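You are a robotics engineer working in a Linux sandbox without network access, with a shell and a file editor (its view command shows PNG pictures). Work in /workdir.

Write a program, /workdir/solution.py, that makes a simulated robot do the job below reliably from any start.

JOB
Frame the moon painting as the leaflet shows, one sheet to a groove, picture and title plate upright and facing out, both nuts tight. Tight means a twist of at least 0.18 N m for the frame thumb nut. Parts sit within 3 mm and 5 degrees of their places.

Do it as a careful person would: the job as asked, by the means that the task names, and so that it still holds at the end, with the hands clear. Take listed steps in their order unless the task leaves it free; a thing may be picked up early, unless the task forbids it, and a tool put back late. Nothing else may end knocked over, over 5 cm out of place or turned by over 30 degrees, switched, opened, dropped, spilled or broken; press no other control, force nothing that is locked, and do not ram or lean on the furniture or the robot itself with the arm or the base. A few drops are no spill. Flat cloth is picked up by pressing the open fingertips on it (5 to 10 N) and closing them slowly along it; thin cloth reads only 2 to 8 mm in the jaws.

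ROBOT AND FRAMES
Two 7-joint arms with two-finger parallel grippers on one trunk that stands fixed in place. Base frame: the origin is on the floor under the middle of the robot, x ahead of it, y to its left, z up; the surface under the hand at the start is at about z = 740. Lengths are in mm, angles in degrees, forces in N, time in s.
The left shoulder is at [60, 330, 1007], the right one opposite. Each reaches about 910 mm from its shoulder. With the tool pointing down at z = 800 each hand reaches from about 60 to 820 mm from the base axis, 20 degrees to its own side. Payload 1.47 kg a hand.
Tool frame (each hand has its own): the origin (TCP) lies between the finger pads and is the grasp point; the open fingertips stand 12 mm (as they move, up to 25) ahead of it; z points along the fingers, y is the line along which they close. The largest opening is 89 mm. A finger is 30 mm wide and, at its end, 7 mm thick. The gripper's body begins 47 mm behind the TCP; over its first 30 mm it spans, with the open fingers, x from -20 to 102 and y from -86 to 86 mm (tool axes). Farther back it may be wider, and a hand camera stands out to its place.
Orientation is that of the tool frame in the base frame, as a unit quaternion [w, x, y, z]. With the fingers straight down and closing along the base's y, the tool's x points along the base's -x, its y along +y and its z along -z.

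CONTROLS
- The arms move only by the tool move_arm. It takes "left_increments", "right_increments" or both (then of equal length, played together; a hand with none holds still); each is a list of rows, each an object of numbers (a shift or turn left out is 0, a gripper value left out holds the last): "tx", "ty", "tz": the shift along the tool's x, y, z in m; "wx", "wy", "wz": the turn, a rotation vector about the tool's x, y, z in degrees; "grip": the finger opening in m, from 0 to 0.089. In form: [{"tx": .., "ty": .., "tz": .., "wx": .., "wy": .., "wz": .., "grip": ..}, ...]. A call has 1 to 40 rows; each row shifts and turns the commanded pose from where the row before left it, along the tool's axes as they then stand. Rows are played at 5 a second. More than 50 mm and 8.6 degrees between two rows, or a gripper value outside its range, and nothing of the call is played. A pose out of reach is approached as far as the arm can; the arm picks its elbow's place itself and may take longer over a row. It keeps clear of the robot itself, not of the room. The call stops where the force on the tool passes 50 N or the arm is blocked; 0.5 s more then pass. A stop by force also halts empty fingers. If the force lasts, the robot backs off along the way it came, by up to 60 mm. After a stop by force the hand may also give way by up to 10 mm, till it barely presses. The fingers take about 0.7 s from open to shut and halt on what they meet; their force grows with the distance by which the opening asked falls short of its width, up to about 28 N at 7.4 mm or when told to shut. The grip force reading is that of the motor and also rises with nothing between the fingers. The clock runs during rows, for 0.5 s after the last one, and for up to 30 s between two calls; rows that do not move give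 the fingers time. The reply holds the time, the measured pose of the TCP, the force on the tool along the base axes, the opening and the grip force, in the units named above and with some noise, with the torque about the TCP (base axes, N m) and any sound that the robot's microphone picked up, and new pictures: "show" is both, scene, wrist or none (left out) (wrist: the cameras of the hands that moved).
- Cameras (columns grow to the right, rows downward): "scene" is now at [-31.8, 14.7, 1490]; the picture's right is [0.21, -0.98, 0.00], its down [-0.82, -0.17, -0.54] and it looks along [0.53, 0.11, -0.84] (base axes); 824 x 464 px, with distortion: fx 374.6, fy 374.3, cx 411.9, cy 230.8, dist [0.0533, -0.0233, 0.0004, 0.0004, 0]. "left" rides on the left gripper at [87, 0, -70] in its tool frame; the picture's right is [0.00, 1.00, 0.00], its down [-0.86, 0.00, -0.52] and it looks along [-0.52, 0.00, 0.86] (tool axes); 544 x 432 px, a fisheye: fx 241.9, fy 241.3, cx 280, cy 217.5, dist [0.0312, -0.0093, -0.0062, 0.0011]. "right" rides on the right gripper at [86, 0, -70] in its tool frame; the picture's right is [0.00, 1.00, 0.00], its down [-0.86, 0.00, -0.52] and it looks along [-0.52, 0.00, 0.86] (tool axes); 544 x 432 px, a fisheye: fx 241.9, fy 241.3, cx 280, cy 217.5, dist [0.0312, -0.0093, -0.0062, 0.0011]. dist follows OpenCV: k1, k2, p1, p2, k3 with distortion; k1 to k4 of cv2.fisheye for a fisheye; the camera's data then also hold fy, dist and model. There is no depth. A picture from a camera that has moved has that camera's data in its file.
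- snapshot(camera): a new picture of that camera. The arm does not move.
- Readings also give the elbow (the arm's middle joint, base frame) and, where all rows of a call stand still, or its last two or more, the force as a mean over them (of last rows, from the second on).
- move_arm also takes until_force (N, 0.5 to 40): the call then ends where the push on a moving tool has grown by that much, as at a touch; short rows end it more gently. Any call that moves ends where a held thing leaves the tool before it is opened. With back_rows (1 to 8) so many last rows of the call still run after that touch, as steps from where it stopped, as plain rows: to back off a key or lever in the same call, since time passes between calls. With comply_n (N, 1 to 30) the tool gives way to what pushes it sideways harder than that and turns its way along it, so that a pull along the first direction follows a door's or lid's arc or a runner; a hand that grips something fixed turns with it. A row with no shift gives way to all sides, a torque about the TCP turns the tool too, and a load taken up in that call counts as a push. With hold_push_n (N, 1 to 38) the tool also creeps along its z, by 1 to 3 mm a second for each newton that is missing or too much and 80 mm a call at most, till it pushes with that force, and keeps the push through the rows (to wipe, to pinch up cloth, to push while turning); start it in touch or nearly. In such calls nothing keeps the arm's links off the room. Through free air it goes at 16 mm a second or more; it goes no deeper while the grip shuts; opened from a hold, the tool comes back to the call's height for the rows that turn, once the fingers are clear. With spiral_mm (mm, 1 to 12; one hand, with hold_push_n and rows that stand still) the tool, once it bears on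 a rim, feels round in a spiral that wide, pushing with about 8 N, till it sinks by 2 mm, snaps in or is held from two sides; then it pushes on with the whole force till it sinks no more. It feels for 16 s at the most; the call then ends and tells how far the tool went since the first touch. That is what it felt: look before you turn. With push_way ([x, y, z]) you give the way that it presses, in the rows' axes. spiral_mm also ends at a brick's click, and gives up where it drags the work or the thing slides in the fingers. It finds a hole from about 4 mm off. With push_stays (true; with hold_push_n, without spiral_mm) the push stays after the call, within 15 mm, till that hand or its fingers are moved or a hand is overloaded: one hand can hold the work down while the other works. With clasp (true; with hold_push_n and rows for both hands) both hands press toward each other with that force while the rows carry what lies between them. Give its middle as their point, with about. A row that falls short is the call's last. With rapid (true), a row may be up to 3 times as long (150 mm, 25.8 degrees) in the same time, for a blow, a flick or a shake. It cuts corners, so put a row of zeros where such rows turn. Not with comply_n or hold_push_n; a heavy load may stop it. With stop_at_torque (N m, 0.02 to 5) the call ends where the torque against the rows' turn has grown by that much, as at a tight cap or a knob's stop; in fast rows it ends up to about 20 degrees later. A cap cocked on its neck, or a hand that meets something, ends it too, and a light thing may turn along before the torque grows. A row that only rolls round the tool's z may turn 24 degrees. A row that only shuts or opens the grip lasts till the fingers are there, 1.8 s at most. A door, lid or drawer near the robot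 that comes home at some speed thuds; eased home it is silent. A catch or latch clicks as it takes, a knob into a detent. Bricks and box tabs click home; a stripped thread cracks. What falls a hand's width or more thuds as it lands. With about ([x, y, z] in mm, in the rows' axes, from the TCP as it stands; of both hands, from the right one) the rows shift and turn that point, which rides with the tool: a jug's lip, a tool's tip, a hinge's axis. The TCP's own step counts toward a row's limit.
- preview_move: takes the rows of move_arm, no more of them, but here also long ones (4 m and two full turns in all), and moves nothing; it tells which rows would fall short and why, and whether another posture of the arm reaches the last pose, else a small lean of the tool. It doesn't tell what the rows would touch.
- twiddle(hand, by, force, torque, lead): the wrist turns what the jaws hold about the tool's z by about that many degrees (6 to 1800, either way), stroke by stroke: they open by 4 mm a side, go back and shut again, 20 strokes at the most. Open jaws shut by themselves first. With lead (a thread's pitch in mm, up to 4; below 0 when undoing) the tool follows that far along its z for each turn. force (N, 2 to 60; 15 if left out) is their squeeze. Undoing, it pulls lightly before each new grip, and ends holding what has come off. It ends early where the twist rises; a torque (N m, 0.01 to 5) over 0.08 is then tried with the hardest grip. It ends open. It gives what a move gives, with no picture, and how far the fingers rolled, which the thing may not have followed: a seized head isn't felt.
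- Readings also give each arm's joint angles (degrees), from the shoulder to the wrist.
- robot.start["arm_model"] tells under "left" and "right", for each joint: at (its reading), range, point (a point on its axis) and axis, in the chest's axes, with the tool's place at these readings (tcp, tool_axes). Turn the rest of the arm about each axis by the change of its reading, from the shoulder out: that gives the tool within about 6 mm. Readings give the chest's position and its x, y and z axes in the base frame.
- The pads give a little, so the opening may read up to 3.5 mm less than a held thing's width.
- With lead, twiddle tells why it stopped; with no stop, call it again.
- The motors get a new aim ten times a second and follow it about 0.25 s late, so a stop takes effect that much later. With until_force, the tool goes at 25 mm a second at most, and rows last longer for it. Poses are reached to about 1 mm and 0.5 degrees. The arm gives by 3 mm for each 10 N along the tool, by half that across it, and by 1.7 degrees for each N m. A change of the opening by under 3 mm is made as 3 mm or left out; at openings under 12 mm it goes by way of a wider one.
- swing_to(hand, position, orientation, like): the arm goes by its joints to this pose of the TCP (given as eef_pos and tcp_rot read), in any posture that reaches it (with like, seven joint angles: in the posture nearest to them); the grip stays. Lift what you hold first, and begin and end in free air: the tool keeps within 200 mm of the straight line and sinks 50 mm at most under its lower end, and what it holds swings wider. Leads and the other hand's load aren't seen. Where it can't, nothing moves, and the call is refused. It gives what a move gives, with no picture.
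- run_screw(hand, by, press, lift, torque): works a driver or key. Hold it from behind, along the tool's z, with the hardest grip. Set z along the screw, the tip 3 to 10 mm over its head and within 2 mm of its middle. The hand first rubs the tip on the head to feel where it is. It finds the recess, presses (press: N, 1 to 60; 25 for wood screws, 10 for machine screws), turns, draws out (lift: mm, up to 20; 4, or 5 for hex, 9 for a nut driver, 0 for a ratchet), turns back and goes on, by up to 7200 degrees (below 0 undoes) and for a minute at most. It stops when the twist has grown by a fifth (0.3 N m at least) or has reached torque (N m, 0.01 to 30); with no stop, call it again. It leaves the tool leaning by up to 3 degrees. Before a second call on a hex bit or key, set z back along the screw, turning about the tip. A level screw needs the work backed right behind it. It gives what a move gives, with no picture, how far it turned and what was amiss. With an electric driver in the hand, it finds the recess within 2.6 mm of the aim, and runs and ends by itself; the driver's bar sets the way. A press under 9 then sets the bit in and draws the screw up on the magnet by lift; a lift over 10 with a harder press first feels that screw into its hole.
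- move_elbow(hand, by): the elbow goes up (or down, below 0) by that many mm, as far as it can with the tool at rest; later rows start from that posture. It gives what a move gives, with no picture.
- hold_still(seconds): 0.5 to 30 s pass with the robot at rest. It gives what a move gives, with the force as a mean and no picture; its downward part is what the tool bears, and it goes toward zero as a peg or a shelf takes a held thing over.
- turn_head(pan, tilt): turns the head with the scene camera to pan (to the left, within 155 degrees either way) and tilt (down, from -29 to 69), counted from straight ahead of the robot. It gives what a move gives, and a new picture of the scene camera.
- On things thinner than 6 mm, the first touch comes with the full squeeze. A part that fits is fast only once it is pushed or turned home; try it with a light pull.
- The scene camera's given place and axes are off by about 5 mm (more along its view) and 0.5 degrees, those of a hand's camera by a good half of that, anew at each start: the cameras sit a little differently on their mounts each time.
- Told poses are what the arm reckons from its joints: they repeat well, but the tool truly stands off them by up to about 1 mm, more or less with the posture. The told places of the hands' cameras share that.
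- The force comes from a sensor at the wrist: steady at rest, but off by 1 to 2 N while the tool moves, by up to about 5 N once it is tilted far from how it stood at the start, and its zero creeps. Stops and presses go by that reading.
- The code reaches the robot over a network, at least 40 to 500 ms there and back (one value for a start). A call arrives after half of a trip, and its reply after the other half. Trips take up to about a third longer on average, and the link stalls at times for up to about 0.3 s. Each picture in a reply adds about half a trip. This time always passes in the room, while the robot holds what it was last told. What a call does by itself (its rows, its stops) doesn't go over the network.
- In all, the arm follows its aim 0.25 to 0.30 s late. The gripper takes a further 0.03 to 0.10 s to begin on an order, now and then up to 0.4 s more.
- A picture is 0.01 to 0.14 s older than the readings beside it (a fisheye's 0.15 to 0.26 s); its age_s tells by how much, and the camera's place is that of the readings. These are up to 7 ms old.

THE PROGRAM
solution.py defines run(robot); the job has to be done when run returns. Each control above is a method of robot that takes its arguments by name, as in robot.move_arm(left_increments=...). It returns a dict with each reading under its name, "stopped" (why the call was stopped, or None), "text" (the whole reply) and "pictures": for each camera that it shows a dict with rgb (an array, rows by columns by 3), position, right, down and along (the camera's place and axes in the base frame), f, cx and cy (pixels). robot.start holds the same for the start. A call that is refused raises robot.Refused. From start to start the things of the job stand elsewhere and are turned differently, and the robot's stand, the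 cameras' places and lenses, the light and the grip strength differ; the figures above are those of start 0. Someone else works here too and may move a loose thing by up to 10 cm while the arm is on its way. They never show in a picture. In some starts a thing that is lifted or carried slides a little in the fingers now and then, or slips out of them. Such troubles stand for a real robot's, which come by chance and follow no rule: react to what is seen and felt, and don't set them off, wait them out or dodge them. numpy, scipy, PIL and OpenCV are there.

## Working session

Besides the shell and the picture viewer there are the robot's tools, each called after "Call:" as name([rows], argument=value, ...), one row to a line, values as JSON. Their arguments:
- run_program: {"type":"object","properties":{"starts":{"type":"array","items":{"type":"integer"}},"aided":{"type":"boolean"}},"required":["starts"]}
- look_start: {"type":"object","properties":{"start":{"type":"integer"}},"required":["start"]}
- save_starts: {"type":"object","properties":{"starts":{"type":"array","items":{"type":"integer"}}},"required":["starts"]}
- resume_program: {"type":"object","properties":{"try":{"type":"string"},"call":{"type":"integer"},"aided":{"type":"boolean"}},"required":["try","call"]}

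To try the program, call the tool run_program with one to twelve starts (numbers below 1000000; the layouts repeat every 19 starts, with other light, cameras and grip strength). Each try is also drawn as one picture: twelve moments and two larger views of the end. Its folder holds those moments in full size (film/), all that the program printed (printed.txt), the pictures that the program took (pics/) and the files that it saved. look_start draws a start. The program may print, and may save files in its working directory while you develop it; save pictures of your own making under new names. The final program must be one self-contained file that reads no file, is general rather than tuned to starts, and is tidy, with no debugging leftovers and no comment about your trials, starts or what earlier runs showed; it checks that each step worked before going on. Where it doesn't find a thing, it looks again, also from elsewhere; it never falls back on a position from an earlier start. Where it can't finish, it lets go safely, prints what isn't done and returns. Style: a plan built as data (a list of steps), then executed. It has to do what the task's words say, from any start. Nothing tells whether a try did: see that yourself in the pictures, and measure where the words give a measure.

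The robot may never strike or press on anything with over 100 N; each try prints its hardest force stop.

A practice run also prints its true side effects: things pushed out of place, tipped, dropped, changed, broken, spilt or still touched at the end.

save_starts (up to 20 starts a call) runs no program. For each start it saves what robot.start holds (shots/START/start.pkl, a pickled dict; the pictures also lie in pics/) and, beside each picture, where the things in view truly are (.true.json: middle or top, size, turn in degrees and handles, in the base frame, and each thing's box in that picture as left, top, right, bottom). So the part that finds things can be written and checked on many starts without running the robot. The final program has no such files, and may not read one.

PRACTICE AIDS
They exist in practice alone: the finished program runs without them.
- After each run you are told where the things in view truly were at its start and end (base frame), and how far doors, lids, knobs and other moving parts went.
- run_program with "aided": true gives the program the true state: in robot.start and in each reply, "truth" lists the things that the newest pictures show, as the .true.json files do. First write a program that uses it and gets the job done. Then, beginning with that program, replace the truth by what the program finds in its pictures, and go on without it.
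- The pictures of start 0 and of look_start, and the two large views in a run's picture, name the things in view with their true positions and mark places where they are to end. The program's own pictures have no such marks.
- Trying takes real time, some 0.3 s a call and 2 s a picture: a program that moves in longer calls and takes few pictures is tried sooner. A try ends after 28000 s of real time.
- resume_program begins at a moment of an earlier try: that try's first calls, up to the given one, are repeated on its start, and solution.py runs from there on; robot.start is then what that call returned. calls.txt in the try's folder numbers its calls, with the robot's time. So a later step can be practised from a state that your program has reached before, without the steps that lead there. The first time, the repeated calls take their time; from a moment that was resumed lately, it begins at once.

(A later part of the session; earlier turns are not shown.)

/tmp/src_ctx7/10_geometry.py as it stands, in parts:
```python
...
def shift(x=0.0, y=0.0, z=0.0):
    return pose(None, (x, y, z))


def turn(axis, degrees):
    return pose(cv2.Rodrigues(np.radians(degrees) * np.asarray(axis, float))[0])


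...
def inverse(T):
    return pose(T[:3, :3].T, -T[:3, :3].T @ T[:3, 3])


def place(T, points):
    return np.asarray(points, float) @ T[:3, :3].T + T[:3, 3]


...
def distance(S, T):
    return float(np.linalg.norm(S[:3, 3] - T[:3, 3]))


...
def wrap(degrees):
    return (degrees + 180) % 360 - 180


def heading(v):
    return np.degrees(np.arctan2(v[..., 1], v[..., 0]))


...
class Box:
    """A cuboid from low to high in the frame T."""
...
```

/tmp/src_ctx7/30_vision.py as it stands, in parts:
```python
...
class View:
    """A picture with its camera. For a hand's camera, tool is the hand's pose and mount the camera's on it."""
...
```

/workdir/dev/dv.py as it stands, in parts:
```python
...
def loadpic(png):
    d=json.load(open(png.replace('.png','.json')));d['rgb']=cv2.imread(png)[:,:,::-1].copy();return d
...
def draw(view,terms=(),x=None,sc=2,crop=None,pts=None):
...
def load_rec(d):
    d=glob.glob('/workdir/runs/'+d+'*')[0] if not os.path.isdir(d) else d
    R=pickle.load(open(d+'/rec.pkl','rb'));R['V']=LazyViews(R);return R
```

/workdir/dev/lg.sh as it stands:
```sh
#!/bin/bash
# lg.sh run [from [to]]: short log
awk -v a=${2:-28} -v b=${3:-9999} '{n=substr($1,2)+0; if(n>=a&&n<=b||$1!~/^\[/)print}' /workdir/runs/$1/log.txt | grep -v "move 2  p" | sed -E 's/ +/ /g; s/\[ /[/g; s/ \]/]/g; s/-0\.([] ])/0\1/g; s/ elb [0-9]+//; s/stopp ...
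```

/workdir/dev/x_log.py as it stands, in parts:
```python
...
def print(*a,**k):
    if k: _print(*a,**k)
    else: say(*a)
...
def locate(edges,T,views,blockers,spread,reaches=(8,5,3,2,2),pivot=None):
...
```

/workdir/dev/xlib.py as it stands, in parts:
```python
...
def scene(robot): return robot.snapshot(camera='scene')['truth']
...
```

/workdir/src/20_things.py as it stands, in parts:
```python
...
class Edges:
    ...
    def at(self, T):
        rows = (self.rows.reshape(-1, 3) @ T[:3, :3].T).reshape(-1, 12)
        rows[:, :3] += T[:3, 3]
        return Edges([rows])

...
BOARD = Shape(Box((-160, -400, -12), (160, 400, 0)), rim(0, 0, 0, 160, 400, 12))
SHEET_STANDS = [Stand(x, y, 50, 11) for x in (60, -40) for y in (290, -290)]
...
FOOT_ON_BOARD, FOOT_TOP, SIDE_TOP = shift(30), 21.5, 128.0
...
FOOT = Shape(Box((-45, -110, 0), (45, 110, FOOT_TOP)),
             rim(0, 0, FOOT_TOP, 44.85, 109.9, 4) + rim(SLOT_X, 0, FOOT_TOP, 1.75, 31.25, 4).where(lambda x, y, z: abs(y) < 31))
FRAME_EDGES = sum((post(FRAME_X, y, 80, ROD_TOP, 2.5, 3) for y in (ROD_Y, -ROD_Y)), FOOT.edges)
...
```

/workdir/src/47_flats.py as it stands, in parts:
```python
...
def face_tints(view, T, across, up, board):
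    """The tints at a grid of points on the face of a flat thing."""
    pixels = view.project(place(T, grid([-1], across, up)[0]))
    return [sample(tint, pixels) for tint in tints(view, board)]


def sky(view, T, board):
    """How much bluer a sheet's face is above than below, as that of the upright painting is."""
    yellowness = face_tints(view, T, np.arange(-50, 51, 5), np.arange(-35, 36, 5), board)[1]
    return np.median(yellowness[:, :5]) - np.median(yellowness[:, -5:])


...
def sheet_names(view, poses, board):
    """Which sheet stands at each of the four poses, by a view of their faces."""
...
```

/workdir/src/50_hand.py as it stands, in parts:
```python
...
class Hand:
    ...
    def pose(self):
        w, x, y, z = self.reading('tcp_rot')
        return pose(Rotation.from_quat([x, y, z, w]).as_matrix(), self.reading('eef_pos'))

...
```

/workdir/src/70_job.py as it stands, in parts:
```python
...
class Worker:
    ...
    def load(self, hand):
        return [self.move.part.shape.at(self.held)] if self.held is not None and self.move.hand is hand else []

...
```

Call:
run_program(starts=[39,40,42,43,44,46,50,53], aided=true)

```text
start 39: the program ran to its end; ended at 1413 s after 649 calls; force stops 0; side effects: none; picture: runs/033_start39/film.png
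truly, at the start (base frame, mm): frame foot middle [570.0, 110.0, 829.0], turned -92.0 degrees; grooved frame side middle [397.0, 174.0, 808.0], turned 112.0 degrees; grooved frame side middle [400.0, 85.0, 808.0], turned 5.0 degrees; backing board middle [605.0, 399.0, 808.0], turned -92.0 degrees; moon painting middle [489.0, -178.0, 808.0], turned -92.0 degrees; window mount middle [505.0, 402.0, 808.0], turned -92.0 degrees; acrylic pane middle [595.0, -180.0, 808.0], turned -92.0 degrees; frame top rail middle [455.0, 113.0, 759.0], turned -92.0 degrees; title plate middle [420.0, -76.0, 767.0], turned -92.0 degrees; frame thumb nut middle [570.0, 280.0, 759.0], turned 95.0 degrees; frame thumb nut middle [478.0, -33.0, 759.0], turned -145.0 degrees; picture frame board middle [540.0, 111.0, 757.0], turned -92.0 degrees; picture frame leaflet middle [846.0, 138.0, 873.0], turned -90.0 degrees
truly, at the end (base frame, mm): frame foot middle [570.0, 112.0, 829.0], turned -93.0 degrees; grooved frame side middle [582.0, 194.0, 824.0], turned -93.0 degrees; grooved frame side middle [574.0, 31.0, 824.0], turned 87.0 degrees; moon painting middle [581.0, 112.0, 826.0], turned -93.0 degrees; window mount middle [575.0, 112.0, 826.0], turned -93.0 degrees; acrylic pane middle [568.0, 112.0, 826.0], turned -93.0 degrees; frame top rail middle [578.0, 112.0, 887.0], turned -93.0 degrees; title plate middle [538.0, 114.0, 779.0], turned -93.0 degrees; frame thumb nut middle [582.0, 196.0, 901.0], turned 21.0 degrees; frame thumb nut middle [574.0, 29.0, 901.0], turned -30.0 degrees
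left nut: it slipped out of the left hand; looking again.
left nut: it slipped out of the left hand; looking again.
right nut: it slipped out of the left hand; looking again.

start 40: the program ran to its end; ended at 1592 s after 597 calls; force stops 0; side effects: none; picture: runs/033_start40/film.png
truly, at the start (base frame, mm): frame foot middle [464.0, 81.0, 829.0], turned -91.0 degrees; grooved frame side middle [653.0, -74.0, 788.0], turned 175.0 degrees; grooved frame side middle [437.0, -93.0, 808.0], turned 142.0 degrees; backing board middle [495.0, 371.0, 808.0], turned -91.0 degrees; moon painting middle [387.0, -208.0, 808.0], turned -91.0 degrees; window mount middle [395.0, 372.0, 808.0], turned -91.0 degrees; acrylic pane middle [492.0, -209.0, 808.0], turned -91.0 degrees; frame top rail middle [349.0, 83.0, 759.0], turned -91.0 degrees; title plate middle [316.0, -107.0, 767.0], turned -91.0 degrees; frame thumb nut middle [449.0, 223.0, 759.0], turned -109.0 degrees; frame thumb nut middle [574.0, 10.0, 759.0], turned 177.0 degrees; picture frame board middle [434.0, 82.0, 757.0], turned -91.0 degrees; picture frame leaflet middle [782.0, 74.0, 873.0], turned -99.0 degrees
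truly, at the end (base frame, mm): frame foot middle [456.0, 71.0, 829.0], turned -79.0 degrees; grooved frame side middle [479.0, -8.0, 824.0], turned 101.0 degrees; grooved frame side middle [448.0, 152.0, 824.0], turned -78.0 degrees; moon painting middle [468.0, 72.0, 826.0], turned -79.0 degrees; window mount middle [460.0, 72.0, 826.0], turned -79.0 degrees; acrylic pane middle [454.0, 70.0, 826.0], turned -79.0 degrees; frame top rail middle [464.0, 72.0, 887.0], turned -79.0 degrees; title plate middle [424.0, 64.0, 779.0], turned -79.0 degrees; frame thumb nut middle [480.0, -10.0, 901.0], turned -148.0 degrees; frame thumb nut middle [448.0, 154.0, 901.0], turned -172.0 degrees
right side: the side does not go in; looking again.

start 42: the program ran to its end; ended at 1411 s after 455 calls; force stops 0; side effects: none; picture: runs/033_start42/film.png
truly, at the start (base frame, mm): frame foot middle [465.0, 110.0, 829.0], turned -90.0 degrees; grooved frame side middle [563.0, 323.0, 808.0], turned 174.0 degrees; grooved frame side middle [499.0, -65.0, 808.0], turned 6.0 degrees; backing board middle [492.0, 400.0, 808.0], turned -90.0 degrees; moon painting middle [392.0, -180.0, 808.0], turned -90.0 degrees; window mount middle [392.0, 400.0, 808.0], turned -90.0 degrees; acrylic pane middle [497.0, -180.0, 808.0], turned -90.0 degrees; frame top rail middle [370.0, 76.0, 759.0], turned -94.0 degrees; title plate middle [320.0, -80.0, 767.0], turned -90.0 degrees; frame thumb nut middle [414.0, 284.0, 759.0], turned -105.0 degrees; frame thumb nut middle [263.0, -30.0, 749.0], turned -72.0 degrees; picture frame board middle [435.0, 110.0, 757.0], turned -90.0 degrees; picture frame leaflet middle [795.0, 113.0, 873.0], turned -106.0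 degrees
truly, at the end (base frame, mm): frame foot middle [466.0, 111.0, 829.0], turned -90.0 degrees; grooved frame side middle [474.0, 192.0, 824.0], turned -89.0 degrees; grooved frame side middle [474.0, 29.0, 824.0], turned 89.0 degrees; moon painting middle [478.0, 111.0, 826.0], turned -90.0 degrees; window mount middle [471.0, 111.0, 826.0], turned -90.0 degrees; acrylic pane middle [465.0, 111.0, 826.0], turned -90.0 degrees; frame top rail middle [475.0, 111.0, 887.0], turned -90.0 degrees; title plate middle [434.0, 111.0, 779.0], turned -90.0 degrees; frame thumb nut middle [474.0, 194.0, 901.0], turned -62.0 degrees; frame thumb nut middle [474.0, 27.0, 901.0], turned -66.0 degrees
right nut: the nut did not come between the fingers; looking again.

start 43: the program ran to its end; ended at 1180 s after 446 calls; force stops 0; side effects: none; picture: runs/033_start43/film.png
truly, at the start (base frame, mm): frame foot middle [456.0, 88.0, 829.0], turned -90.0 degrees; grooved frame side middle [299.0, 312.0, 808.0], turned 98.0 degrees; grooved frame side middle [576.0, 124.0, 808.0], turned 85.0 degrees; backing board middle [485.0, 378.0, 808.0], turned -90.0 degrees; moon painting middle [380.0, -201.0, 808.0], turned -90.0 degrees; window mount middle [385.0, 379.0, 808.0], turned -90.0 degrees; acrylic pane middle [486.0, -202.0, 808.0], turned -90.0 degrees; frame top rail middle [341.0, 89.0, 759.0], turned -90.0 degrees; title plate middle [309.0, -101.0, 767.0], turned -90.0 degrees; frame thumb nut middle [364.0, 235.0, 759.0], turned -34.0 degrees; frame thumb nut middle [258.0, 76.0, 753.0], turned -34.0 degrees; picture frame board middle [426.0, 88.0, 757.0], turned -90.0 degrees
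truly, at the end (base frame, mm): frame foot middle [452.0, 88.0, 829.0], turned -91.0 degrees; grooved frame side middle [462.0, 169.0, 824.0], turned -91.0 degrees; grooved frame side middle [458.0, 6.0, 824.0], turned 89.0 degrees; moon painting middle [463.0, 88.0, 826.0], turned -91.0 degrees; window mount middle [456.0, 89.0, 826.0], turned -91.0 degrees; acrylic pane middle [450.0, 88.0, 826.0], turned -91.0 degrees; frame top rail middle [460.0, 88.0, 887.0], turned -91.0 degrees; title plate middle [420.0, 88.0, 779.0], turned -91.0 degrees; frame thumb nut middle [462.0, 171.0, 901.0], turned -51.0 degrees; frame thumb nut middle [458.0, 4.0, 901.0], turned 179.0 degrees
left nut: the nut is not where it was; looking again.

start 44: the program ran to its end; ended at 1790 s after 863 calls; force stops 0; side effects: none; picture: runs/033_start44/film.png
truly, at the start (base frame, mm): frame foot middle [516.0, 165.0, 829.0], turned -89.0 degrees; grooved frame side middle [624.0, 196.0, 808.0], turned 159.0 degrees; grooved frame side middle [553.0, 13.0, 808.0], turned -2.0 degrees; backing board middle [537.0, 455.0, 808.0], turned -89.0 degrees; moon painting middle [448.0, -126.0, 808.0], turned -89.0 degrees; window mount middle [437.0, 454.0, 808.0], turned -89.0 degrees; acrylic pane middle [553.0, -124.0, 808.0], turned -89.0 degrees; frame top rail middle [401.0, 163.0, 759.0], turned -89.0 degrees; title plate middle [374.0, -28.0, 767.0], turned -89.0 degrees; frame thumb nut middle [434.0, 326.0, 759.0], turned -133.0 degrees; frame thumb nut middle [656.0, 113.0, 751.0], turned 86.0 degrees; picture frame board middle [486.0, 164.0, 757.0], turned -89.0 degrees
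truly, at the end (base frame, mm): frame foot middle [520.0, 165.0, 829.0], turned -87.0 degrees; grooved frame side middle [524.0, 247.0, 824.0], turned -87.0 degrees; grooved frame side middle [532.0, 84.0, 824.0], turned 93.0 degrees; backing board middle [538.0, 167.0, 826.0], turned -87.0 degrees; moon painting middle [447.0, -126.0, 808.0], turned -89.0 degrees; window mount middle [446.0, 456.0, 830.0], turned 1.0 degrees; acrylic pane middle [555.0, -124.0, 808.0], turned -89.0 degrees; frame top rail middle [401.0, 163.0, 759.0], turned -89.0 degrees; title plate middle [374.0, -28.0, 767.0], turned -89.0 degrees; frame thumb nut middle [434.0, 326.0, 759.0], turned -133.0 degrees
painting: the painting is not free to be gripped; looking again.
painting: the painting is not free to be gripped; looking again.
painting: the painting is not free to be gripped; looking again.
painting: the painting is not free to be gripped; looking again.
painting: the painting is not free to be gripped; looking again.
painting: the painting is not free to be gripped; looking again.
painting: the painting is not free to be gripped; looking again.
painting: the painting is not free to be gripped; looking again.
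painting: the painting is not free to be gripped; looking again.
Stopped: the step "painting" keeps failing. Not done: painting, mount, pane, top rail, left nut, left nut tight, right nut, right nut tight, title plate.

start 46: the program ran to its end; ended at 1160 s after 433 calls; force stops 0; side effects: none; picture: runs/033_start46/film.png
truly, at the start (base frame, mm): frame foot middle [412.0, 159.0, 829.0], turned -90.0 degrees; grooved frame side middle [240.0, 359.0, 808.0], turned -53.0 degrees; grooved frame side middle [598.0, 91.0, 762.0], turned -116.0 degrees; backing board middle [438.0, 449.0, 808.0], turned -90.0 degrees; moon painting middle [340.0, -131.0, 808.0], turned -90.0 degrees; window mount middle [338.0, 449.0, 808.0], turned -90.0 degrees; acrylic pane middle [445.0, -131.0, 808.0], turned -90.0 degrees; frame top rail middle [299.0, 167.0, 759.0], turned -109.0 degrees; title plate middle [267.0, -31.0, 767.0], turned -90.0 degrees; frame thumb nut middle [342.0, 315.0, 759.0], turned -112.0 degrees; frame thumb nut middle [528.0, 256.0, 759.0], turned 143.0 degrees; picture frame board middle [382.0, 159.0, 757.0], turned -90.0 degrees; picture frame leaflet middle [734.0, 172.0, 873.0], turned -80.0 degrees
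truly, at the end (base frame, mm): frame foot middle [413.0, 160.0, 829.0], turned -90.0 degrees; grooved frame side middle [421.0, 241.0, 824.0], turned -89.0 degrees; grooved frame side middle [421.0, 78.0, 824.0], turned 90.0 degrees; moon painting middle [424.0, 160.0, 826.0], turned -90.0 degrees; window mount middle [418.0, 160.0, 826.0], turned -90.0 degrees; acrylic pane middle [411.0, 160.0, 826.0], turned -90.0 degrees; frame top rail middle [421.0, 159.0, 887.0], turned 90.0 degrees; title plate middle [381.0, 159.0, 779.0], turned -90.0 degrees; frame thumb nut middle [421.0, 243.0, 901.0], turned -141.0 degrees; frame thumb nut middle [421.0, 76.0, 901.0], turned 124.0 degrees

start 50: the program ran to its end; ended at 1032 s after 385 calls; force stops 0; side effects: none; picture: runs/033_start50/film.png
truly, at the start (base frame, mm): frame foot middle [410.0, 253.0, 829.0], turned -91.0 degrees; grooved frame side middle [238.0, 379.0, 808.0], turned -91.0 degrees; grooved frame side middle [527.0, 295.0, 808.0], turned -107.0 degrees; backing board middle [443.0, 542.0, 808.0], turned -91.0 degrees; moon painting middle [332.0, -35.0, 808.0], turned -91.0 degrees; window mount middle [343.0, 544.0, 808.0], turned -91.0 degrees; acrylic pane middle [437.0, -38.0, 808.0], turned -91.0 degrees; frame top rail middle [295.0, 255.0, 759.0], turned -91.0 degrees; title plate middle [262.0, 66.0, 767.0], turned -91.0 degrees; frame thumb nut middle [389.0, 432.0, 759.0], turned 12.0 degrees; frame thumb nut middle [517.0, 218.0, 759.0], turned 127.0 degrees; picture frame board middle [380.0, 254.0, 757.0], turned -91.0 degrees; picture frame leaflet middle [707.0, 149.0, 873.0], turned -78.0 degrees
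truly, at the end (base frame, mm): frame foot middle [412.0, 252.0, 829.0], turned -90.0 degrees; grooved frame side middle [421.0, 334.0, 824.0], turned -90.0 degrees; grooved frame side middle [420.0, 171.0, 824.0], turned 90.0 degrees; moon painting middle [424.0, 251.0, 826.0], turned -90.0 degrees; window mount middle [417.0, 251.0, 826.0], turned -90.0 degrees; acrylic pane middle [410.0, 251.0, 826.0], turned -90.0 degrees; frame top rail middle [420.0, 252.0, 887.0], turned -90.0 degrees; title plate middle [380.0, 252.0, 779.0], turned -90.0 degrees; frame thumb nut middle [421.0, 336.0, 901.0], turned -7.0 degrees; frame thumb nut middle [420.0, 169.0, 901.0], turned 149.0 degrees

start 53: the program ran to its end; ended at 1110 s after 440 calls; force stops 0; side effects: none; picture: runs/033_start53/film.png
truly, at the start (base frame, mm): frame foot middle [470.0, 101.0, 829.0], turned -88.0 degrees; grooved frame side middle [335.0, 397.0, 808.0], turned -164.0 degrees; grooved frame side middle [293.0, 10.0, 808.0], turned 100.0 degrees; backing board middle [487.0, 392.0, 808.0], turned -88.0 degrees; moon painting middle [407.0, -192.0, 808.0], turned -88.0 degrees; window mount middle [387.0, 388.0, 808.0], turned -88.0 degrees; acrylic pane middle [513.0, -188.0, 808.0], turned -88.0 degrees; frame top rail middle [350.0, 130.0, 759.0], turned 91.0 degrees; title plate middle [332.0, -94.0, 767.0], turned -88.0 degrees; frame thumb nut middle [453.0, 257.0, 759.0], turned 9.0 degrees; frame thumb nut middle [412.0, -43.0, 759.0], turned 63.0 degrees; picture frame board middle [440.0, 100.0, 757.0], turned -88.0 degrees; picture frame leaflet middle [742.0, 66.0, 873.0], turned -90.0 degrees
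truly, at the end (base frame, mm): frame foot middle [470.0, 99.0, 829.0], turned -91.0 degrees; grooved frame side middle [479.0, 180.0, 824.0], turned -91.0 degrees; grooved frame side middle [476.0, 17.0, 824.0], turned 89.0 degrees; moon painting middle [480.0, 100.0, 826.0], turned -91.0 degrees; window mount middle [475.0, 100.0, 826.0], turned -91.0 degrees; acrylic pane middle [468.0, 100.0, 826.0], turned -91.0 degrees; frame top rail middle [478.0, 98.0, 887.0], turned 89.0 degrees; title plate middle [438.0, 99.0, 779.0], turned -91.0 degrees; frame thumb nut middle [477.0, 15.0, 901.0], turned -39.0 degrees; frame thumb nut middle [479.0, 182.0, 901.0], turned 94.0 degrees
```

```bash
cd /workdir && head -6 runs/033_start44/log.txt | cut -c1-170; grep "DROP\|SAY\|FLAT\|NO MOVE\|TAKE\|ORIENT\|NEAR\|LOWER" runs/033_start44/log.txt | sed -E 's/ +/ /g; s/\[ /[/g' | cut -c1-175 | sed -n '1,30p'; echo; W=150 dev/lg.sh 033_start40 60 150 | grep -v "^\S* foot/line_up\|^\S* held" | head -60
```

```text
[27] locate_stand other v [0, 1, 3] sup 0.94 n 508 d [-0.5  0.2  0.2] 0.1 
[27] stand backing board [0, 1, 3] sup [0.92, 0.92, 0.92] d [-3.1 -0.   0.3] err [ 0.9  0.9 -0.7] tilt 3.5/3
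[27] locate_stand other v [8, 6, 7] sup 0.98 n 487 d [-0.3 -0.1  0.1] 0.0 
[27] stand pane [8, 6, 7] sup [0.28, 0.54, 0.5] d [2.2 0.6 0.7] err [ 2.7  0.7 -0.3] tilt 2.6/3
[27] locate_stand other v [2, 0, 3] sup 0.96 n 572 d [-0.4  0.2  0.2] 0.1 
[27] stand painting [2, 0, 3] sup [0.83, 0.83, 0.51] d [-2.5  0.2 -0.4] err [ 1.5  0.  -1.4] tilt 2.3/3
[27] TAKE side left lean 15>15 slant 0 op 60 w 36 cost 0.0 at [139.3 28.9 56. ] tilt 0 to [37.9 82.1 72. ] t0 cpu 41
[43] LOWER side True aim [0. 0.] at [0. -1.1 1.1] turn [-0.2 -0.2 -0. ]
[46] TAKE side left lean 0>0 slant 0 op 49 w 25 cost 1.5 at [65.2 -153. 56.1] tilt 0 to [36.7 -82.4 71.8] t0 cpu 42
[63] LOWER side False aim [-0. -0.] at [1.9 -0.1 5.5] turn [-0.2 -0.3 -0.1]
[73] LOWER side False aim [-0. -0.] at [0.5 0.4 5.6] turn [-0.2 0. -0.1]
[83] LOWER side True aim [0.9 -0. ] at [1.9 -0.1 0.8] turn [0. -0.4 0.2]
[86] TAKE backing board left lean 0>0 slant 0 op 28 w 2 cost 0.0 at [56.9 290. 56.8] tilt 4 to [51. 0.6 73.9] t0 cpu 43
[99] LOWER backing board False aim [0. 0.] at [-0.1 -0.5 107.4] turn [-0.3 0.2 -0.2]
[104] LOWER backing board True aim [0. 1.1] at [-0.4 1.5 14.5] turn [0.2 0.2 -0.2]
[120] FLAT painting True v [28, 29, 30, 31] at [-44.8 290. 57.7] normal 85 stand err [-10.8 579.7 0.2] tilt 5/5
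[120] ORIENT painting [0.18] tilt 175/5 facing -1.0
[120] NEAR painting True v [28, 29, 30, 31] at [-44.8 290. 57.7] tilt 175 err [0.2 -0.3 0.2] /5
[120] NO MOVE painting 4
[120] TAKE painting left lean 45>45 slant 0 op 20 w 2 cost 1.2 at [-44.8 290. 57.7] tilt 175 to [-40.4 290.2 78.2] t90 cpu 49
[127] SAY painting: the painting is not free to be gripped; looking again.
[154] FLAT painting True v [36, 34, 37, 35, 45, 39] at [-44.2 289.9 61.6] normal 88 err [-10.2 579.6 4.1] tilt 2/5
[168] FLAT painting True v [46, 47, 48, 49] at [-44.8 289.8 58.1] normal 85 stand err [-10.8 579.5 0.6] tilt 5/5
[168] ORIENT painting [0.12] tilt 175/5 facing -1.0
[168] NEAR painting True v [46, 47, 48, 49] at [-44.8 289.8 58.1] tilt 175 err [0.2 -0.5 0.6] /5
[168] NO MOVE painting 4
[168] TAKE painting left lean 45>45 slant 0 op 20 w 2 cost 1.2 at [-44.8 289.8 58.1] tilt 175 to [-40.4 290.2 78.2] t90 cpu 74
[175] SAY painting: the painting is not free to be gripped; looking again.
[202] FLAT painting True v [54, 52, 55, 53, 57, 61] at [-43.8 289.8 60.9] normal 87 err [-9.7 579.5 3.4] tilt 3/5
[216] FLAT painting True v [64, 65, 66, 67] at [-44.7 290.1 57. ] normal 84 stand err [-10.7 579.8 -0.5] tilt 6/5
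[216] ORIENT painting [0.09] tilt 174/5 facing -1.0
[216] NEAR painting True v [64, 65, 66, 67] at [-44.7 290.1 57. ] tilt 174 err [0.3 -0.2 -0.5] /5
[218] NO MOVE painting 4
[218] TAKE painting left lean 45>45 slant 0 op 20 w 2 cost 0.9 at [-44.7 290.1 57. ] tilt 174 to [59.5 290.2 78.2] t90 cpu 97
[225] SAY painting: the painting is not free to be gripped; looking again.
[252] FLAT painting True v [72, 70, 73, 71, 81, 75] at [-44.1 290. 61.9] normal 88 err [-10.1 579.8 4.4] tilt 2/5

[61] t224 r move 40 until_=3.5 p [471.7 164. 1009.3] F [0.3 0. 0.4] T [-0.1, -0.07, 0.01] op 36.0 row 9: TOUCH 
[62] t226 r move 3 hold_p=8.0 p [471.6 163.7 1009.2] F [-0.9 -1.1 7.7] T [-0.21, 0.06, 0.02] op 36.0 
[63] t236 r move 3 hold_p=6.0 spiral=2.5 p [471.2 161.2 923.3] F [0. 0.2 -0.6] T [-0.09, -0.01, 0.01] op 36.0 
[64] t240 r move 15 until_=10 p [471.4 164.2 882.4] F [-1.2 -0.7 3.2] T [-0.02, -0.03, -0.01] op 36.0 
[64] LOWER side True aim [0. 0.] at [0 -0.3 -0.7] turn [0.2 0.2 -0.2]
[67] foot/shows_seated FOOT v [21] sup 0.90 n 240 d [-3.2 1.9 0.1] 1.3 err [0.8 0.4 -0.2] tilt 0.0/0
[67] shows_seated SIDE v [21] sup 0.80 n 99 d [0.1 -0.4 -0.1] 0.2 err [0.9 -0.4 -0.3] tilt 0.2/0
[67] NO MOVE side 1
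[67] TAKE side right lean 1>45 slant 0 op 60 w 36 cost 1.4 at [221. -152.2 36.7] tilt 46 to [-130. -370. 56.] t0 cpu 42
[70] sight SIDE v [22] sup 1.00 n 106 d [-0.3 0.6 -0.3] 0.5 err [0. 1.3 0.1] tilt 45.5/46
[72] t261 r move 19 until_=5 p [650.9 -71.9 803.7] F [-0.1 0.5 0.1] T [-0.06, -0.02, 0.01] op 59.7 
[73] sight SIDE v [23] sup 0.91 n 66 d [-0.1 0.3 0.9] 0.1 err [-0.1 1.6 0.9] tilt 45.4/46
[79] t278 r move 10 until_=3 p [290.7 -276.5 818.2] F [-2.4 0.6 1.4] T [-0.03, -0.16, 0.17] op 36.0 row 8: TOUCH 
[94] NEAR side True v [25, 26, 27, 28] at [-131.9 -369.7 56.2] tilt 0 err [0.2 1.2 0] /0
[94] TAKE side left lean 15>15 slant 0 op 60 w 36 cost 0.0 at [-131.9 -369.7 56.2] tilt 0 to [34.5 -79.1 72.1] t0 cpu 44
[97] sight SIDE v [29] sup 0.98 n 122 d [0.1 0.1 -0.1] 0.9 err [0.4 1.3 -0.2] tilt 0.1/0
[99] t340 l move 12 until_=5 p [294.9 -281. 856.] F [0. 0.3 0.4] T [-0.04, 0.01, 0.0] op 60.0 
[100] sight SIDE v [30] sup 0.94 n 122 d [-0.3 0.2 0.1] 0.1 err [0. 1.6 -0.1] tilt 0.1/0
[101] t343 l move 1 until_=5 p [294. -281.4 855.8] F [0.1 0.2 0.4] T [-0.02, 0.03, 0.0] op 60.0 
[104] t351 l move 19 p [469.7 8.3 1027.] F [-2.6 2.3 15.1] T [0.11, 0.34, -0.03] op 36.0 
[105] t352 l move 3 p [470. 7.3 1022.8] F [-1.5 1.7 21.1] T [0.0, 0.18, -0.01] op 36.0 
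[106] t353 l move 1 show=wrist p [470. 7.2 1022.8] F [-1.6 1.9 22.] T [0.03, 0.22, -0.01] op 36.0 
[107] t355 l move 3 p [469.7 1.2 1020.8] F [-0.6 0.2 24.4] T [-0.06, 0.1, -0.01] op 36.0 
[108] t356 l move 1 show=wrist p [469.6 1.1 1020.6] F [-0.6 0.1 24.2] T [-0.1, 0.12, -0.01] op 36.0 
[109] t358 l move 3 p [469.7 8.1 1016.7] F [0. 1.3 24.4] T [-0.05, 0.05, 0.0] op 36.0 
[110] t359 l move 1 show=wrist p [469.5 8. 1016.5] F [0. 1.4 24.5] T [-0.08, 0.07, -0.01] op 36.0 
[111] t361 l move 3 p [469.8 8.7 1016.2] F [0.5 2. 17.6] T [0.02, 0.0, -0.01] op 36.0 
[112] t362 l move 1 show=wrist p [469.8 8.6 1016.1] F [0.5 1.8 17.8] T [0.04, 0.01, -0.01] op 36.0 
[113] t364 l move 40 until_=3.5 p [470.6 6.8 1015.7] F [-0.4 0. 0.4] T [0.0, -0.01, 0.01] op 36.0 row 3: TOUCH 
[114] t365 l move 3 hold_p=8.0 p [470.9 6.9 1015.6] F [-1.9 1.4 7.5] T [0.05, 0.18, -0.01] op 36.0 
[115] t370 l move 3 hold_p=6.0 spiral=2.5 p [466.1 5.9 1004.5] F [-0.3 0.2 0.5] T [-0.01, 0.0, 0.01] op 36.0 row 3: it sank and bears again, or is hel
[116] t372 l move 40 until_=10 p [468.7 5.3 1003.7] F [-0.2 0.2 -0.2] T [-0.01, -0.01, 0.0] op 36.0 row 4: TOUCH 
[117] t373 l move 3 hold_p=8.0 p [468.2 5.9 994.8] F [-0.2 0. 0.] T [-0.04, -0.01, 0.02] op 36.0 
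[118] t382 l move 40 until_=10 p [468. 4.6 883.2] F [-1.5 0.8 0.6] T [-0.01, 0.01, 0.0] op 36.0 row 40: TOUCH 
[118] LOWER side False aim [0. 0.] at [-1.6 -1.8 5.1] turn [0.2 -0.2 0.]
[124] t394 l move 40 until_=3.5 p [469.8 3.2 1015.5] F [0. 0.1 0.8] T [0.03, 0.02, 0.0] op 36.0 row 6: TOUCH 
[125] t396 l move 3 hold_p=8.0 p [470. 3.2 1015.5] F [-1.7 1.5 7.7] T [0.12, 0.25, -0.03] op 36.0 
[126] t401 l move 3 hold_p=6.0 spiral=2.5 p [468.8 8.2 1004.1] F [-0.4 0.2 0.] T [0.0, 0.02, 0.0] op 36.0 row 3: it sank and bears again, or is held f
[127] t403 l move 40 until_=10 p [470.4 4.6 1003.7] F [-0.2 0.3 -0.2] T [-0.02, 0.0, 0.01] op 36.0 row 4: TOUCH 
[128] t404 l move 3 hold_p=8.0 p [469.3 4.7 995.2] F [-0.1 0.2 -0.1] T [0.0, 0.0, 0.01] op 36.0 
[129] t413 l move 40 until_=10 p [469.4 4.1 883.] F [-1.5 0.8 1.] T [0.02, -0.01, 0.0] op 36.0 row 40: TOUCH 
[129] LOWER side False aim [0. 0.] at [-0.2 0.6 4.9] turn [-0.1 0 0.1]
[133] t422 l move 40 until_=3.5 p [472.5 2.9 1015.4] F [-0.2 0.1 0.5] T [0.01, -0.02, 0.01] op 36.0 row 6: TOUCH 
[134] t424 l move 3 hold_p=8.0 p [472.8 2.9 1015.4] F [-1.9 1.4 7.5] T [0.1, 0.19, 0.0] op 36.0 
[135] t431 l move 3 hold_p=6.0 spiral=2.5 p [470.9 5.9 1004.1] F [-0.3 0.3 0.5] T [-0.05, 0.04, -0.01] op 36.0 row 3: it sank and bears again, or is h
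[136] t433 l move 40 until_=10 p [472.1 4.5 1004.1] F [-0.3 0.7 0.8] T [0.0, 0.04, 0.0] op 36.0 row 4: TOUCH 
[137] t434 l move 3 hold_p=8.0 p [471.9 4.6 1004.1] F [-1. 1.8 7.2] T [0.06, 0.12, 0.0] op 36.0 
[138] t449 l move 3 hold_p=6.0 spiral=2.5 p [470.6 5.2 925.5] F [0.2 0.2 0.5] T [0.03, 0.08, 0.01] op 36.0 
[139] t454 l move 17 until_=10 p [471.5 3.4 882.8] F [-0.6 0.6 1.2] T [-0.1, 0.09, 0.01] op 36.0 row 17: TOUCH 
[139] LOWER side False aim [0.9 0.] at [1. 0.7 4.8] turn [0.2 -0.2 0.1]
[145] t466 l move 40 until_=3.5 p [471.7 2.7 1014.1] F [-0.1 0.6 -0.3] T [-0.02, 0.02, 0.0] op 36.0 row 6: TOUCH 
[146] t467 l move 3 hold_p=8.0 p [471.7 2.6 1004.6] F [-0.2 0.6 0.1] T [-0.03, 0.0, 0.02] op 36.0 
[147] t469 l move 40 until_=10 p [473.2 2.3 1003.6] F [-0.2 0.7 -0.1] T [0.0, 0.04, 0.0] op 36.0 row 5: TOUCH 
[148] t470 l move 3 hold_p=8.0 p [472.6 2.4 994.2] F [-0.2 0.5 0.] T [-0.05, 0.0, 0.02] op 36.0 
[149] t480 l move 40 until_=10 p [471.9 1.2 882.9] F [-1.2 1.1 0.7] T [-0.08, 0.03, 0.01] op 36.0 row 40: TOUCH 
[149] LOWER side False aim [-0.9 0.] at [-1.1 -1. 4.9] turn [0.1 -0.2 0.3]
```

```bash
cd /workdir && W=150 dev/lg.sh 033_start40 102 260 | grep "foot/\|held\|LOWER\|SAY\|TAKE" | head -64; python3 - <<'E'
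import sys;sys.path.insert(0,'/workdir/dev')
from dv import *
import glob
fs=sorted(glob.glob('/workdir/runs/033_start44/pics/*scene.png'));print(fs[:3])
im=cv2.imread(fs[1] if '000' in fs[0] and len(fs)>1 else fs[0]);cv2.imwrite('/tmp/m.png',cv2.resize(im[60:330,150:700],None,fx=2,fy=2,interpolation=cv2.INTER_CUBIC))
E
```

```text
[106] foot/line_up FOOT v [31] sup 0.72 n 105 d [0.8 -0.5 0] 0.2 err [1.6 -0.1 -0.3] tilt 0.0/0
[106] held v 31 sup 0.51 n 104 x8 d [-4.7 0.6 -0.1] [-0.1 -0.2 0] err [1.3 2.1 11.8] tilt 0.7/1
[108] foot/line_up FOOT v [32] sup 0.76 n 96 d [0.1 1.1 0] 0.1 err [1.7 1.1 -0.3] tilt 0.0/0
[108] held v 32 sup 0.49 n 108 x8 d [-1.1 -0.1 -1.2] [0 -5. 0] err [1.1 1.1 10.4] tilt 4.1/4
[110] foot/line_up FOOT v [33] sup 0.78 n 89 d [0.1 -0.2 0.] 0.1 err [1.8 0.8 -0.3] tilt 0.0/0
[110] held v 33 sup 0.56 n 108 x8 d [-1.5 0.4 5.2] [0 -0.6 0] err [0.5 0.9 0.9] tilt 0.5/1
[112] foot/line_up FOOT v [34] sup 0.86 n 97 d [-0.2 -0.2 0] 0.1 err [1.6 0.7 -0.3] tilt 0.0/0
[112] held v 34 sup 0.61 n 108 x8 d [-0.7 -0.2 0.7] [0 0.1 0.] err [0.6 0.8 -0.2] tilt 0.1/0
[118] LOWER side False aim [0. 0.] at [-1.6 -1.8 5.1] turn [0.2 -0.2 0.]
[121] foot/line_up FOOT v [35] sup 0.80 n 90 d [-1.6 -2.4 0] 1.3 err [3.9 1.3 -0.3] tilt 0.0/0
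[121] held v 35 sup 0.72 n 106 x1 d [-0.6 -0.1 -0.2] [0 0. 0.] err [0.4 1.4 -0.8] tilt 0.1/0
[123] foot/line_up FOOT v [36] sup 0.73 n 94 d [-0.1 -0.3 0.] 0.1 err [3.9 1. -0.3] tilt 0.0/0
[123] held v 36 sup 0.69 n 106 x1 d [0 0. 0.] [0 0. 0.] err [0.8 2.1 -0.8] tilt 0.1/0
[126] t401 l move 3 hold_p=6.0 spiral=2.5 p [468.8 8.2 1004.1] F [-0.4 0.2 0.] T [0.0, 0.02, 0.0] op 36.0 row 3: it sank and bears again, or is held f
[129] LOWER side False aim [0. 0.] at [-0.2 0.6 4.9] turn [-0.1 0 0.1]
[132] foot/line_up FOOT v [37] sup 0.73 n 83 d [0 -0.7 0] 0.8 err [2.8 1.3 -0.3] tilt 0.0/0
[132] held v 37 sup 0.67 n 106 x1 d [0. 0. -0.1] [0 -0.1 0] err [0.7 1.3 -0.4] tilt 0.3/1
[139] LOWER side False aim [0.9 0.] at [1. 0.7 4.8] turn [0.2 -0.2 0.1]
[142] foot/line_up FOOT v [38] sup 0.82 n 86 d [-0.6 -0.3 0] 2.1 err [1.2 1. -0.3] tilt 0.0/0
[142] held v 38 sup 0.72 n 107 x1 d [-0.1 -0.2 -0.1] [0. 0.2 0.] err [1. 1.8 -0.4] tilt 0.4/0
[144] foot/line_up FOOT v [39] sup 0.87 n 82 d [0.1 -0.5 0.] 0.2 err [1.3 0.5 -0.3] tilt 0.0/0
[144] held v 39 sup 0.70 n 107 x1 d [0. 0.1 -0.1] [0 0 0] err [0.7 1.3 -1.1] tilt 0.2/0
[149] LOWER side False aim [-0.9 0.] at [-1.1 -1. 4.9] turn [0.1 -0.2 0.3]
[152] foot/line_up FOOT v [40] sup 0.78 n 92 d [-1.3 -3.1 0] 1.1 err [4. 0.4 -0.3] tilt 0.0/0
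[152] held v 40 sup 0.77 n 107 x1 d [-0.2 0 0.1] [0 0.1 0] err [0.8 1.6 -1.5] tilt 0.2/0
[154] foot/line_up FOOT v [41] sup 0.69 n 79 d [-0.3 -0.6 0] 0.4 err [3.7 -0.3 -0.3] tilt 0.0/0
[154] held v 41 sup 0.67 n 107 x1 d [0.1 0.1 0] [0 0. 0] err [0.8 1.1 -1.3] tilt 0.4/0
[159] LOWER side False aim [0. 1.2] at [0.5 1.5 4.9] turn [-0.1 -0.1 -0.1]
[162] foot/line_up FOOT v [42] sup 0.82 n 75 d [0.7 0. 0.] 0.7 err [3.4 0.8 -0.3] tilt 0.0/0
[162] held v 42 sup 0.66 n 106 x1 d [0.2 0.1 -0.3] [0 0. 0] err [0.3 1.7 -0.3] tilt 0.2/0
[168] LOWER side False aim [0. -1.2] at [0 -0.3 5.5] turn [0.1 0. -0.1]
[171] foot/line_up FOOT v [43] sup 0.73 n 89 d [-1. -2.8 0.] 1.8 err [4.5 1. -0.3] tilt 0.0/0
[171] held v 43 sup 0.67 n 106 x1 d [-0.2 -0.1 -0.1] [0 0 0] err [1. 2.1 -0.9] tilt 0.1/0
[173] foot/line_up FOOT v [44] sup 0.81 n 78 d [-1.3 0.3 0.] 1.1 err [3.2 1.2 -0.3] tilt 0.0/0
[173] held v 44 sup 0.69 n 106 x1 d [0.1 0.1 -0.2] [0 -0.1 0] err [0.6 1.1 -1.] tilt 0.1/0
[175] foot/line_up FOOT v [45] sup 0.65 n 85 d [0.3 -0.2 0] 0.1 err [3.5 1. -0.3] tilt 0.0/0
[175] held v 45 sup 0.64 n 107 x8 d [0.3 0.1 -0.2] [0 0. 0] err [0.6 1. -0.3] tilt 0.1/0
[181] LOWER side False aim [1.5 0.] at [1.4 0.9 5.3] turn [-0.1 -0.4 0.]
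[184] foot/line_up FOOT v [46] sup 0.78 n 90 d [1.8 -1.3 0] 1.0 err [3.3 0.7 -0.3] tilt 0.0/0
[184] held v 46 sup 0.71 n 107 x1 d [0 0 0.] [0 0.1 0] err [0.5 1.4 -0.1] tilt 0.2/1
[186] foot/line_up FOOT v [47] sup 0.76 n 75 d [-0.7 1.2 0.] 0.0 err [2.6 1.9 -0.3] tilt 0.0/0
[186] held v 47 sup 0.73 n 107 x1 d [-0.1 0. -0.1] [0 -0.1 0] err [0.4 1.8 -0.2] tilt 0.3/1
[189] t600 l move 3 hold_p=6.0 spiral=2.5 p [476.3 0.9 969.7] F [0. -0.5 -0.2] T [-0.04, 0.03, 0.0] op 36.0 row 3: it sank and bears again, or is held
[190] LOWER side False aim [-1.5 0.] at [-0.5 -0.2 5.1] turn [0.2 -0.2 -0.1]
[191] SAY right side: the side does not go in; looking again.
[193] held v 48 sup 0.89 n 106 x1 d [-1. -0.2 1.2] [0.1 0.8 0.] err [0.1 1. 0.4] tilt 1.2/1
[224] foot/recover FOOT v [49, 50, 51] sup 0.92 n 2500 d [-2.5 -1.9 0] 2.0 err [0.1 1.1 -0.3] tilt 0.1/0
[237] TAKE side left lean 15>15 slant 0 op 60 w 36 cost 0.0 at [-131.1 -370.9 56.2] tilt 0 to [46.4 -88. 72.] t0 cpu 62
[248] foot/line_up FOOT v [67] sup 0.93 n 107 d [0.5 0. 0] 0.0 err [0.6 1. -0.3] tilt 0.0/0
[248] held v 67 sup 0.84 n 109 x1 d [-0.1 0.5 -0.4] [0 0.1 0.] err [0.4 1.4 -0.1] tilt 0.3/1
[251] t799 l move 3 hold_p=6.0 spiral=2.5 p [479.3 0.5 999.7] F [0. 0.6 1.4] T [-0.03, 0.08, -0.01] op 36.0 row 3: it sank and bears again, or is held
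[253] LOWER side True aim [0 0.] at [-0.1 1.3 0.1] turn [-0.3 0.1 0.3]
[256] foot/shows_seated FOOT v [68] sup 0.91 n 188 d [0.9 -1.5 0.1] 0.2 err [1.5 -0.4 -0.2] tilt 0.0/0
[256] TAKE backing board left lean 0>0 slant 0 op 28 w 2 cost 0.0 at [57.2 290.8 56.3] tilt 3 to [40.6 -7.4 74.1] t0 cpu 63
['/workdir/runs/033_start44/pics/000_scene.png', '/workdir/runs/033_start44/pics/006_scene.png']
```

View /tmp/m.png

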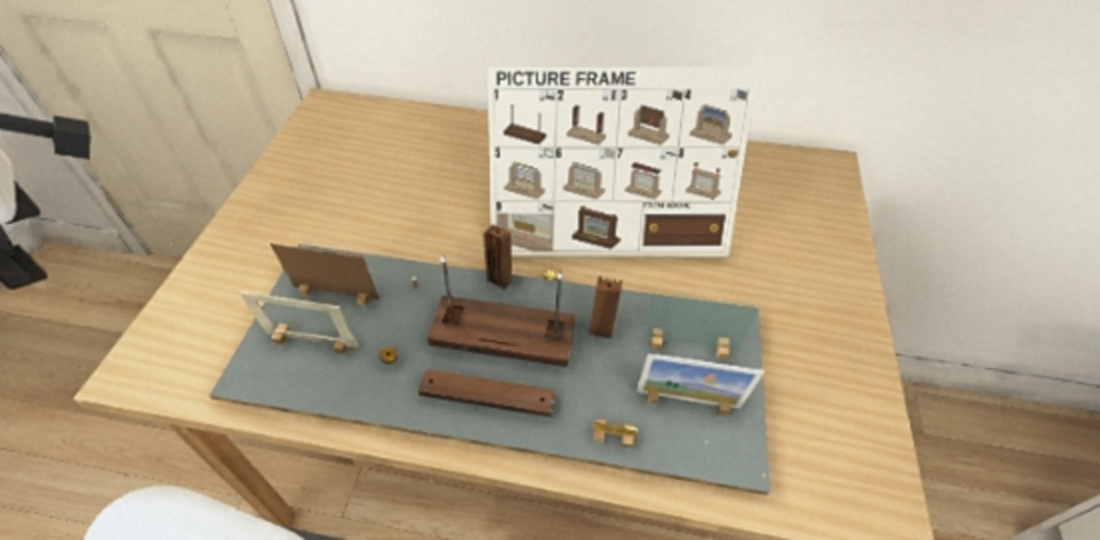

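```bash
cd /workdir/dev && cat > t_names.py <<'E'
from dv import *
np.set_printoptions(precision=2)
for d in sorted(glob.glob('/workdir/runs/03[0-9]_start*'))+sorted(glob.glob('/workdir/runs/029*')):
    if not os.path.exists(d+'/rec.pkl'): continue
    f=d+'/small.pkl'
    if not os.path.exists(f):
        R=pickle.load(open(d+'/rec.pkl','rb'));pickle.dump({k:R[k] for k in('board','leaflet')},open(f,'wb'));del R
    B=pickle.load(open(f,'rb'))['board'];fs=sorted(glob.glob(d+'/pics/*scene.png'))
    if len(fs)<2: continue
    v=View(loadpic(fs[1]));out=[]
    edges=BOARD.edges+FOOT.edges.at(FOOT_ON_BOARD)
    S,fit=locate(edges,B,[v],[],(5,5,5,.3,.3,.5),(6,4,3,2))
    for P in (B,S):
        poses=[P@k.T@shift(z=52.5) for k in SHEET_STANDS]
        names=sheet_names(v,poses,P)
        blue=[np.percentile(-face_tints(v,T,np.arange(-50,51,5),np.arange(-35,36,5),P)[1],80) for T in poses]
        out.append('%s sky %s blue %s'%(names==('backing board','pane','mount','painting'),np.array([sky(v,T,P) for T in poses]),np.array(blue)))
    print(d[-11:],'%.2f %.0fmm'%(fit.support,distance(S,B)),out[0] if 'False' in out[0] else '',out[1])
E
python3 t_names.py 2>&1 | awk 'NR%3==0 || /False/' | cut -c1-190
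cat > /tmp/a.py <<'E'
import sys;sys.path.insert(0,'/workdir/dev')
from dv import *
np.set_printoptions(precision=1)
R=load_rec('033_start40');V=R['V']
for r in R['rec']:
    if r['who']=='foot/line_up' and 31<=r['views'][0]<=47 and r['views'][0]%2:
        v=V[r['views'][0]];t=[t for t in v.truth if t['name']=='frame foot'][0];bl=[Box(*b) for b in r['blockers']];out=[]
        def e(T,fit): return '%.2f/%d y%.1f'%(fit.support,fit.count,wrap(heading(T[:3,0])-t['yaw']-90))
        for yaw in (0,-3,3):
            near=pose(None,(v.tool[0,3],v.tool[1,3],0));T0=near@turn(Z,yaw)@inverse(near)@r['T']
            out.append(e(*locate(FRAME_EDGES,T0,[v],bl,r['spread'],r['reaches'])))
        out.append('wide '+e(*locate(FRAME_EDGES,r['T'],[v],bl,r['spread'],(12,8,5,3,2,2))))
        print(v.n,t['yaw'],out)
v=V[41];cv2.imwrite('/tmp/m.png',draw(v,sc=1.5,pts=place([r for r in R['rec'] if r['who']=='foot/line_up' and r['views']==[41]][0]['R'],FRAME_EDGES.points)))
E
python3 /tmp/a.py
```

```text
030_start40 0.99 6mm  True sky [-0.01  0.01  0.    0.45] blue [-0.3  -0.01 -0.01  0.28]
030_start44 0.96 6mm False sky [-0.    0.01 -0.06  0.16] blue [-0.29 -0.01 -0.    0.28] True sky [-0.01  0.01  0.02  0.46] blue [-0.29 -0.01 -0.01  0.28]
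030_start53 0.96 7mm  True sky [-0.01  0.01  0.01  0.45] blue [-0.29 -0.01 -0.01  0.28]
030_start54 0.97 10mm False sky [-0.    0.   -0.06  0.13] blue [-0.29 -0.01 -0.01  0.3 ] True sky [-0.02  0.01  0.    0.49] blue [-0.29 -0.01 -0.01  0.29]
031_start10 0.98 4mm  True sky [-0.01  0.01  0.02  0.49] blue [-0.28 -0.01 -0.01  0.3 ]
031_start21 0.98 4mm  True sky [-0.01  0.01  0.    0.47] blue [-0.3  -0.01 -0.01  0.29]
031_start24 0.97 7mm False sky [-0.01  0.01 -0.05  0.2 ] blue [-0.3  -0.01 -0.01  0.27] True sky [-0.01  0.01  0.01  0.47] blue [-0.3  -0.01 -0.01  0.28]
031_start25 0.97 7mm  True sky [-0.01  0.01  0.02  0.47] blue [-0.29 -0.01 -0.01  0.28]
/031_start5 0.98 16mm False sky [ 0.23  0.   -0.03 -0.07] blue [-0.15 -0.01 -0.01  0.27] True sky [-0.01  0.    0.01  0.47] blue [-0.3  -0.01 -0.01  0.28]
032_start43 0.97 10mm  True sky [-0.01  0.01 -0.    0.43] blue [-0.3  -0.01 -0.01  0.27]
033_start42 0.97 9mm  True sky [-0.02  0.01 -0.01  0.44] blue [-0.31 -0.01 -0.01  0.26]
033_start44 0.96 6mm False sky [-0.    0.01 -0.06  0.15] blue [-0.29 -0.01 -0.    0.28] True sky [-0.01  0.01  0.02  0.45] blue [-0.29 -0.01 -0.01  0.28]
033_start46 0.99 7mm  True sky [-0.02  0.01 -0.01  0.4 ] blue [-0.3  -0.01 -0.01  0.25]
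029_start10 0.97 4mm  True sky [-0.01  0.01  0.02  0.49] blue [-0.28 -0.01 -0.01  0.3 ]
/029_start9 0.98 7mm  True sky [-0.01  0.01  0.04  0.46] blue [-0.3  -0.01 -0.01  0.28]
31 -91.0 ['0.72/105 y-0.2', '0.70/102 y-1.4', '0.59/109 y1.6', 'wide 0.69/106 y-0.2']
33 -91.0 ['0.78/89 y-0.1', '0.68/91 y-1.9', '0.68/85 y1.7', 'wide 0.78/89 y-0.1']
35 -88.0 ['0.80/90 y-1.8', '0.47/94 y-5.2', '0.85/89 y-0.2', 'wide 0.79/90 y-1.8']
37 -88.0 ['0.73/83 y-1.1', '0.49/87 y-3.6', '0.87/83 y0.5', 'wide 0.73/83 y-1.1']
39 -87.0 ['0.87/82 y0.2', '0.79/85 y-1.2', '0.71/81 y2.0', 'wide 0.87/82 y0.2']
41 -84.0 ['0.69/79 y-1.4', '0.38/84 y-3.7', '0.80/77 y0.2', 'wide 0.69/79 y-1.4']
43 -81.0 ['0.73/89 y-2.0', '0.34/81 y-6.4', '0.80/85 y-0.1', 'wide 0.79/87 y-0.9']
45 -81.0 ['0.65/85 y-1.0', '0.46/85 y-3.2', '0.75/82 y2.5', 'wide 0.73/84 y0.6']
47 -80.0 ['0.76/75 y-1.0', '0.43/79 y-3.4', '0.82/76 y0.5', 'wide 0.76/75 y-1.0']
```

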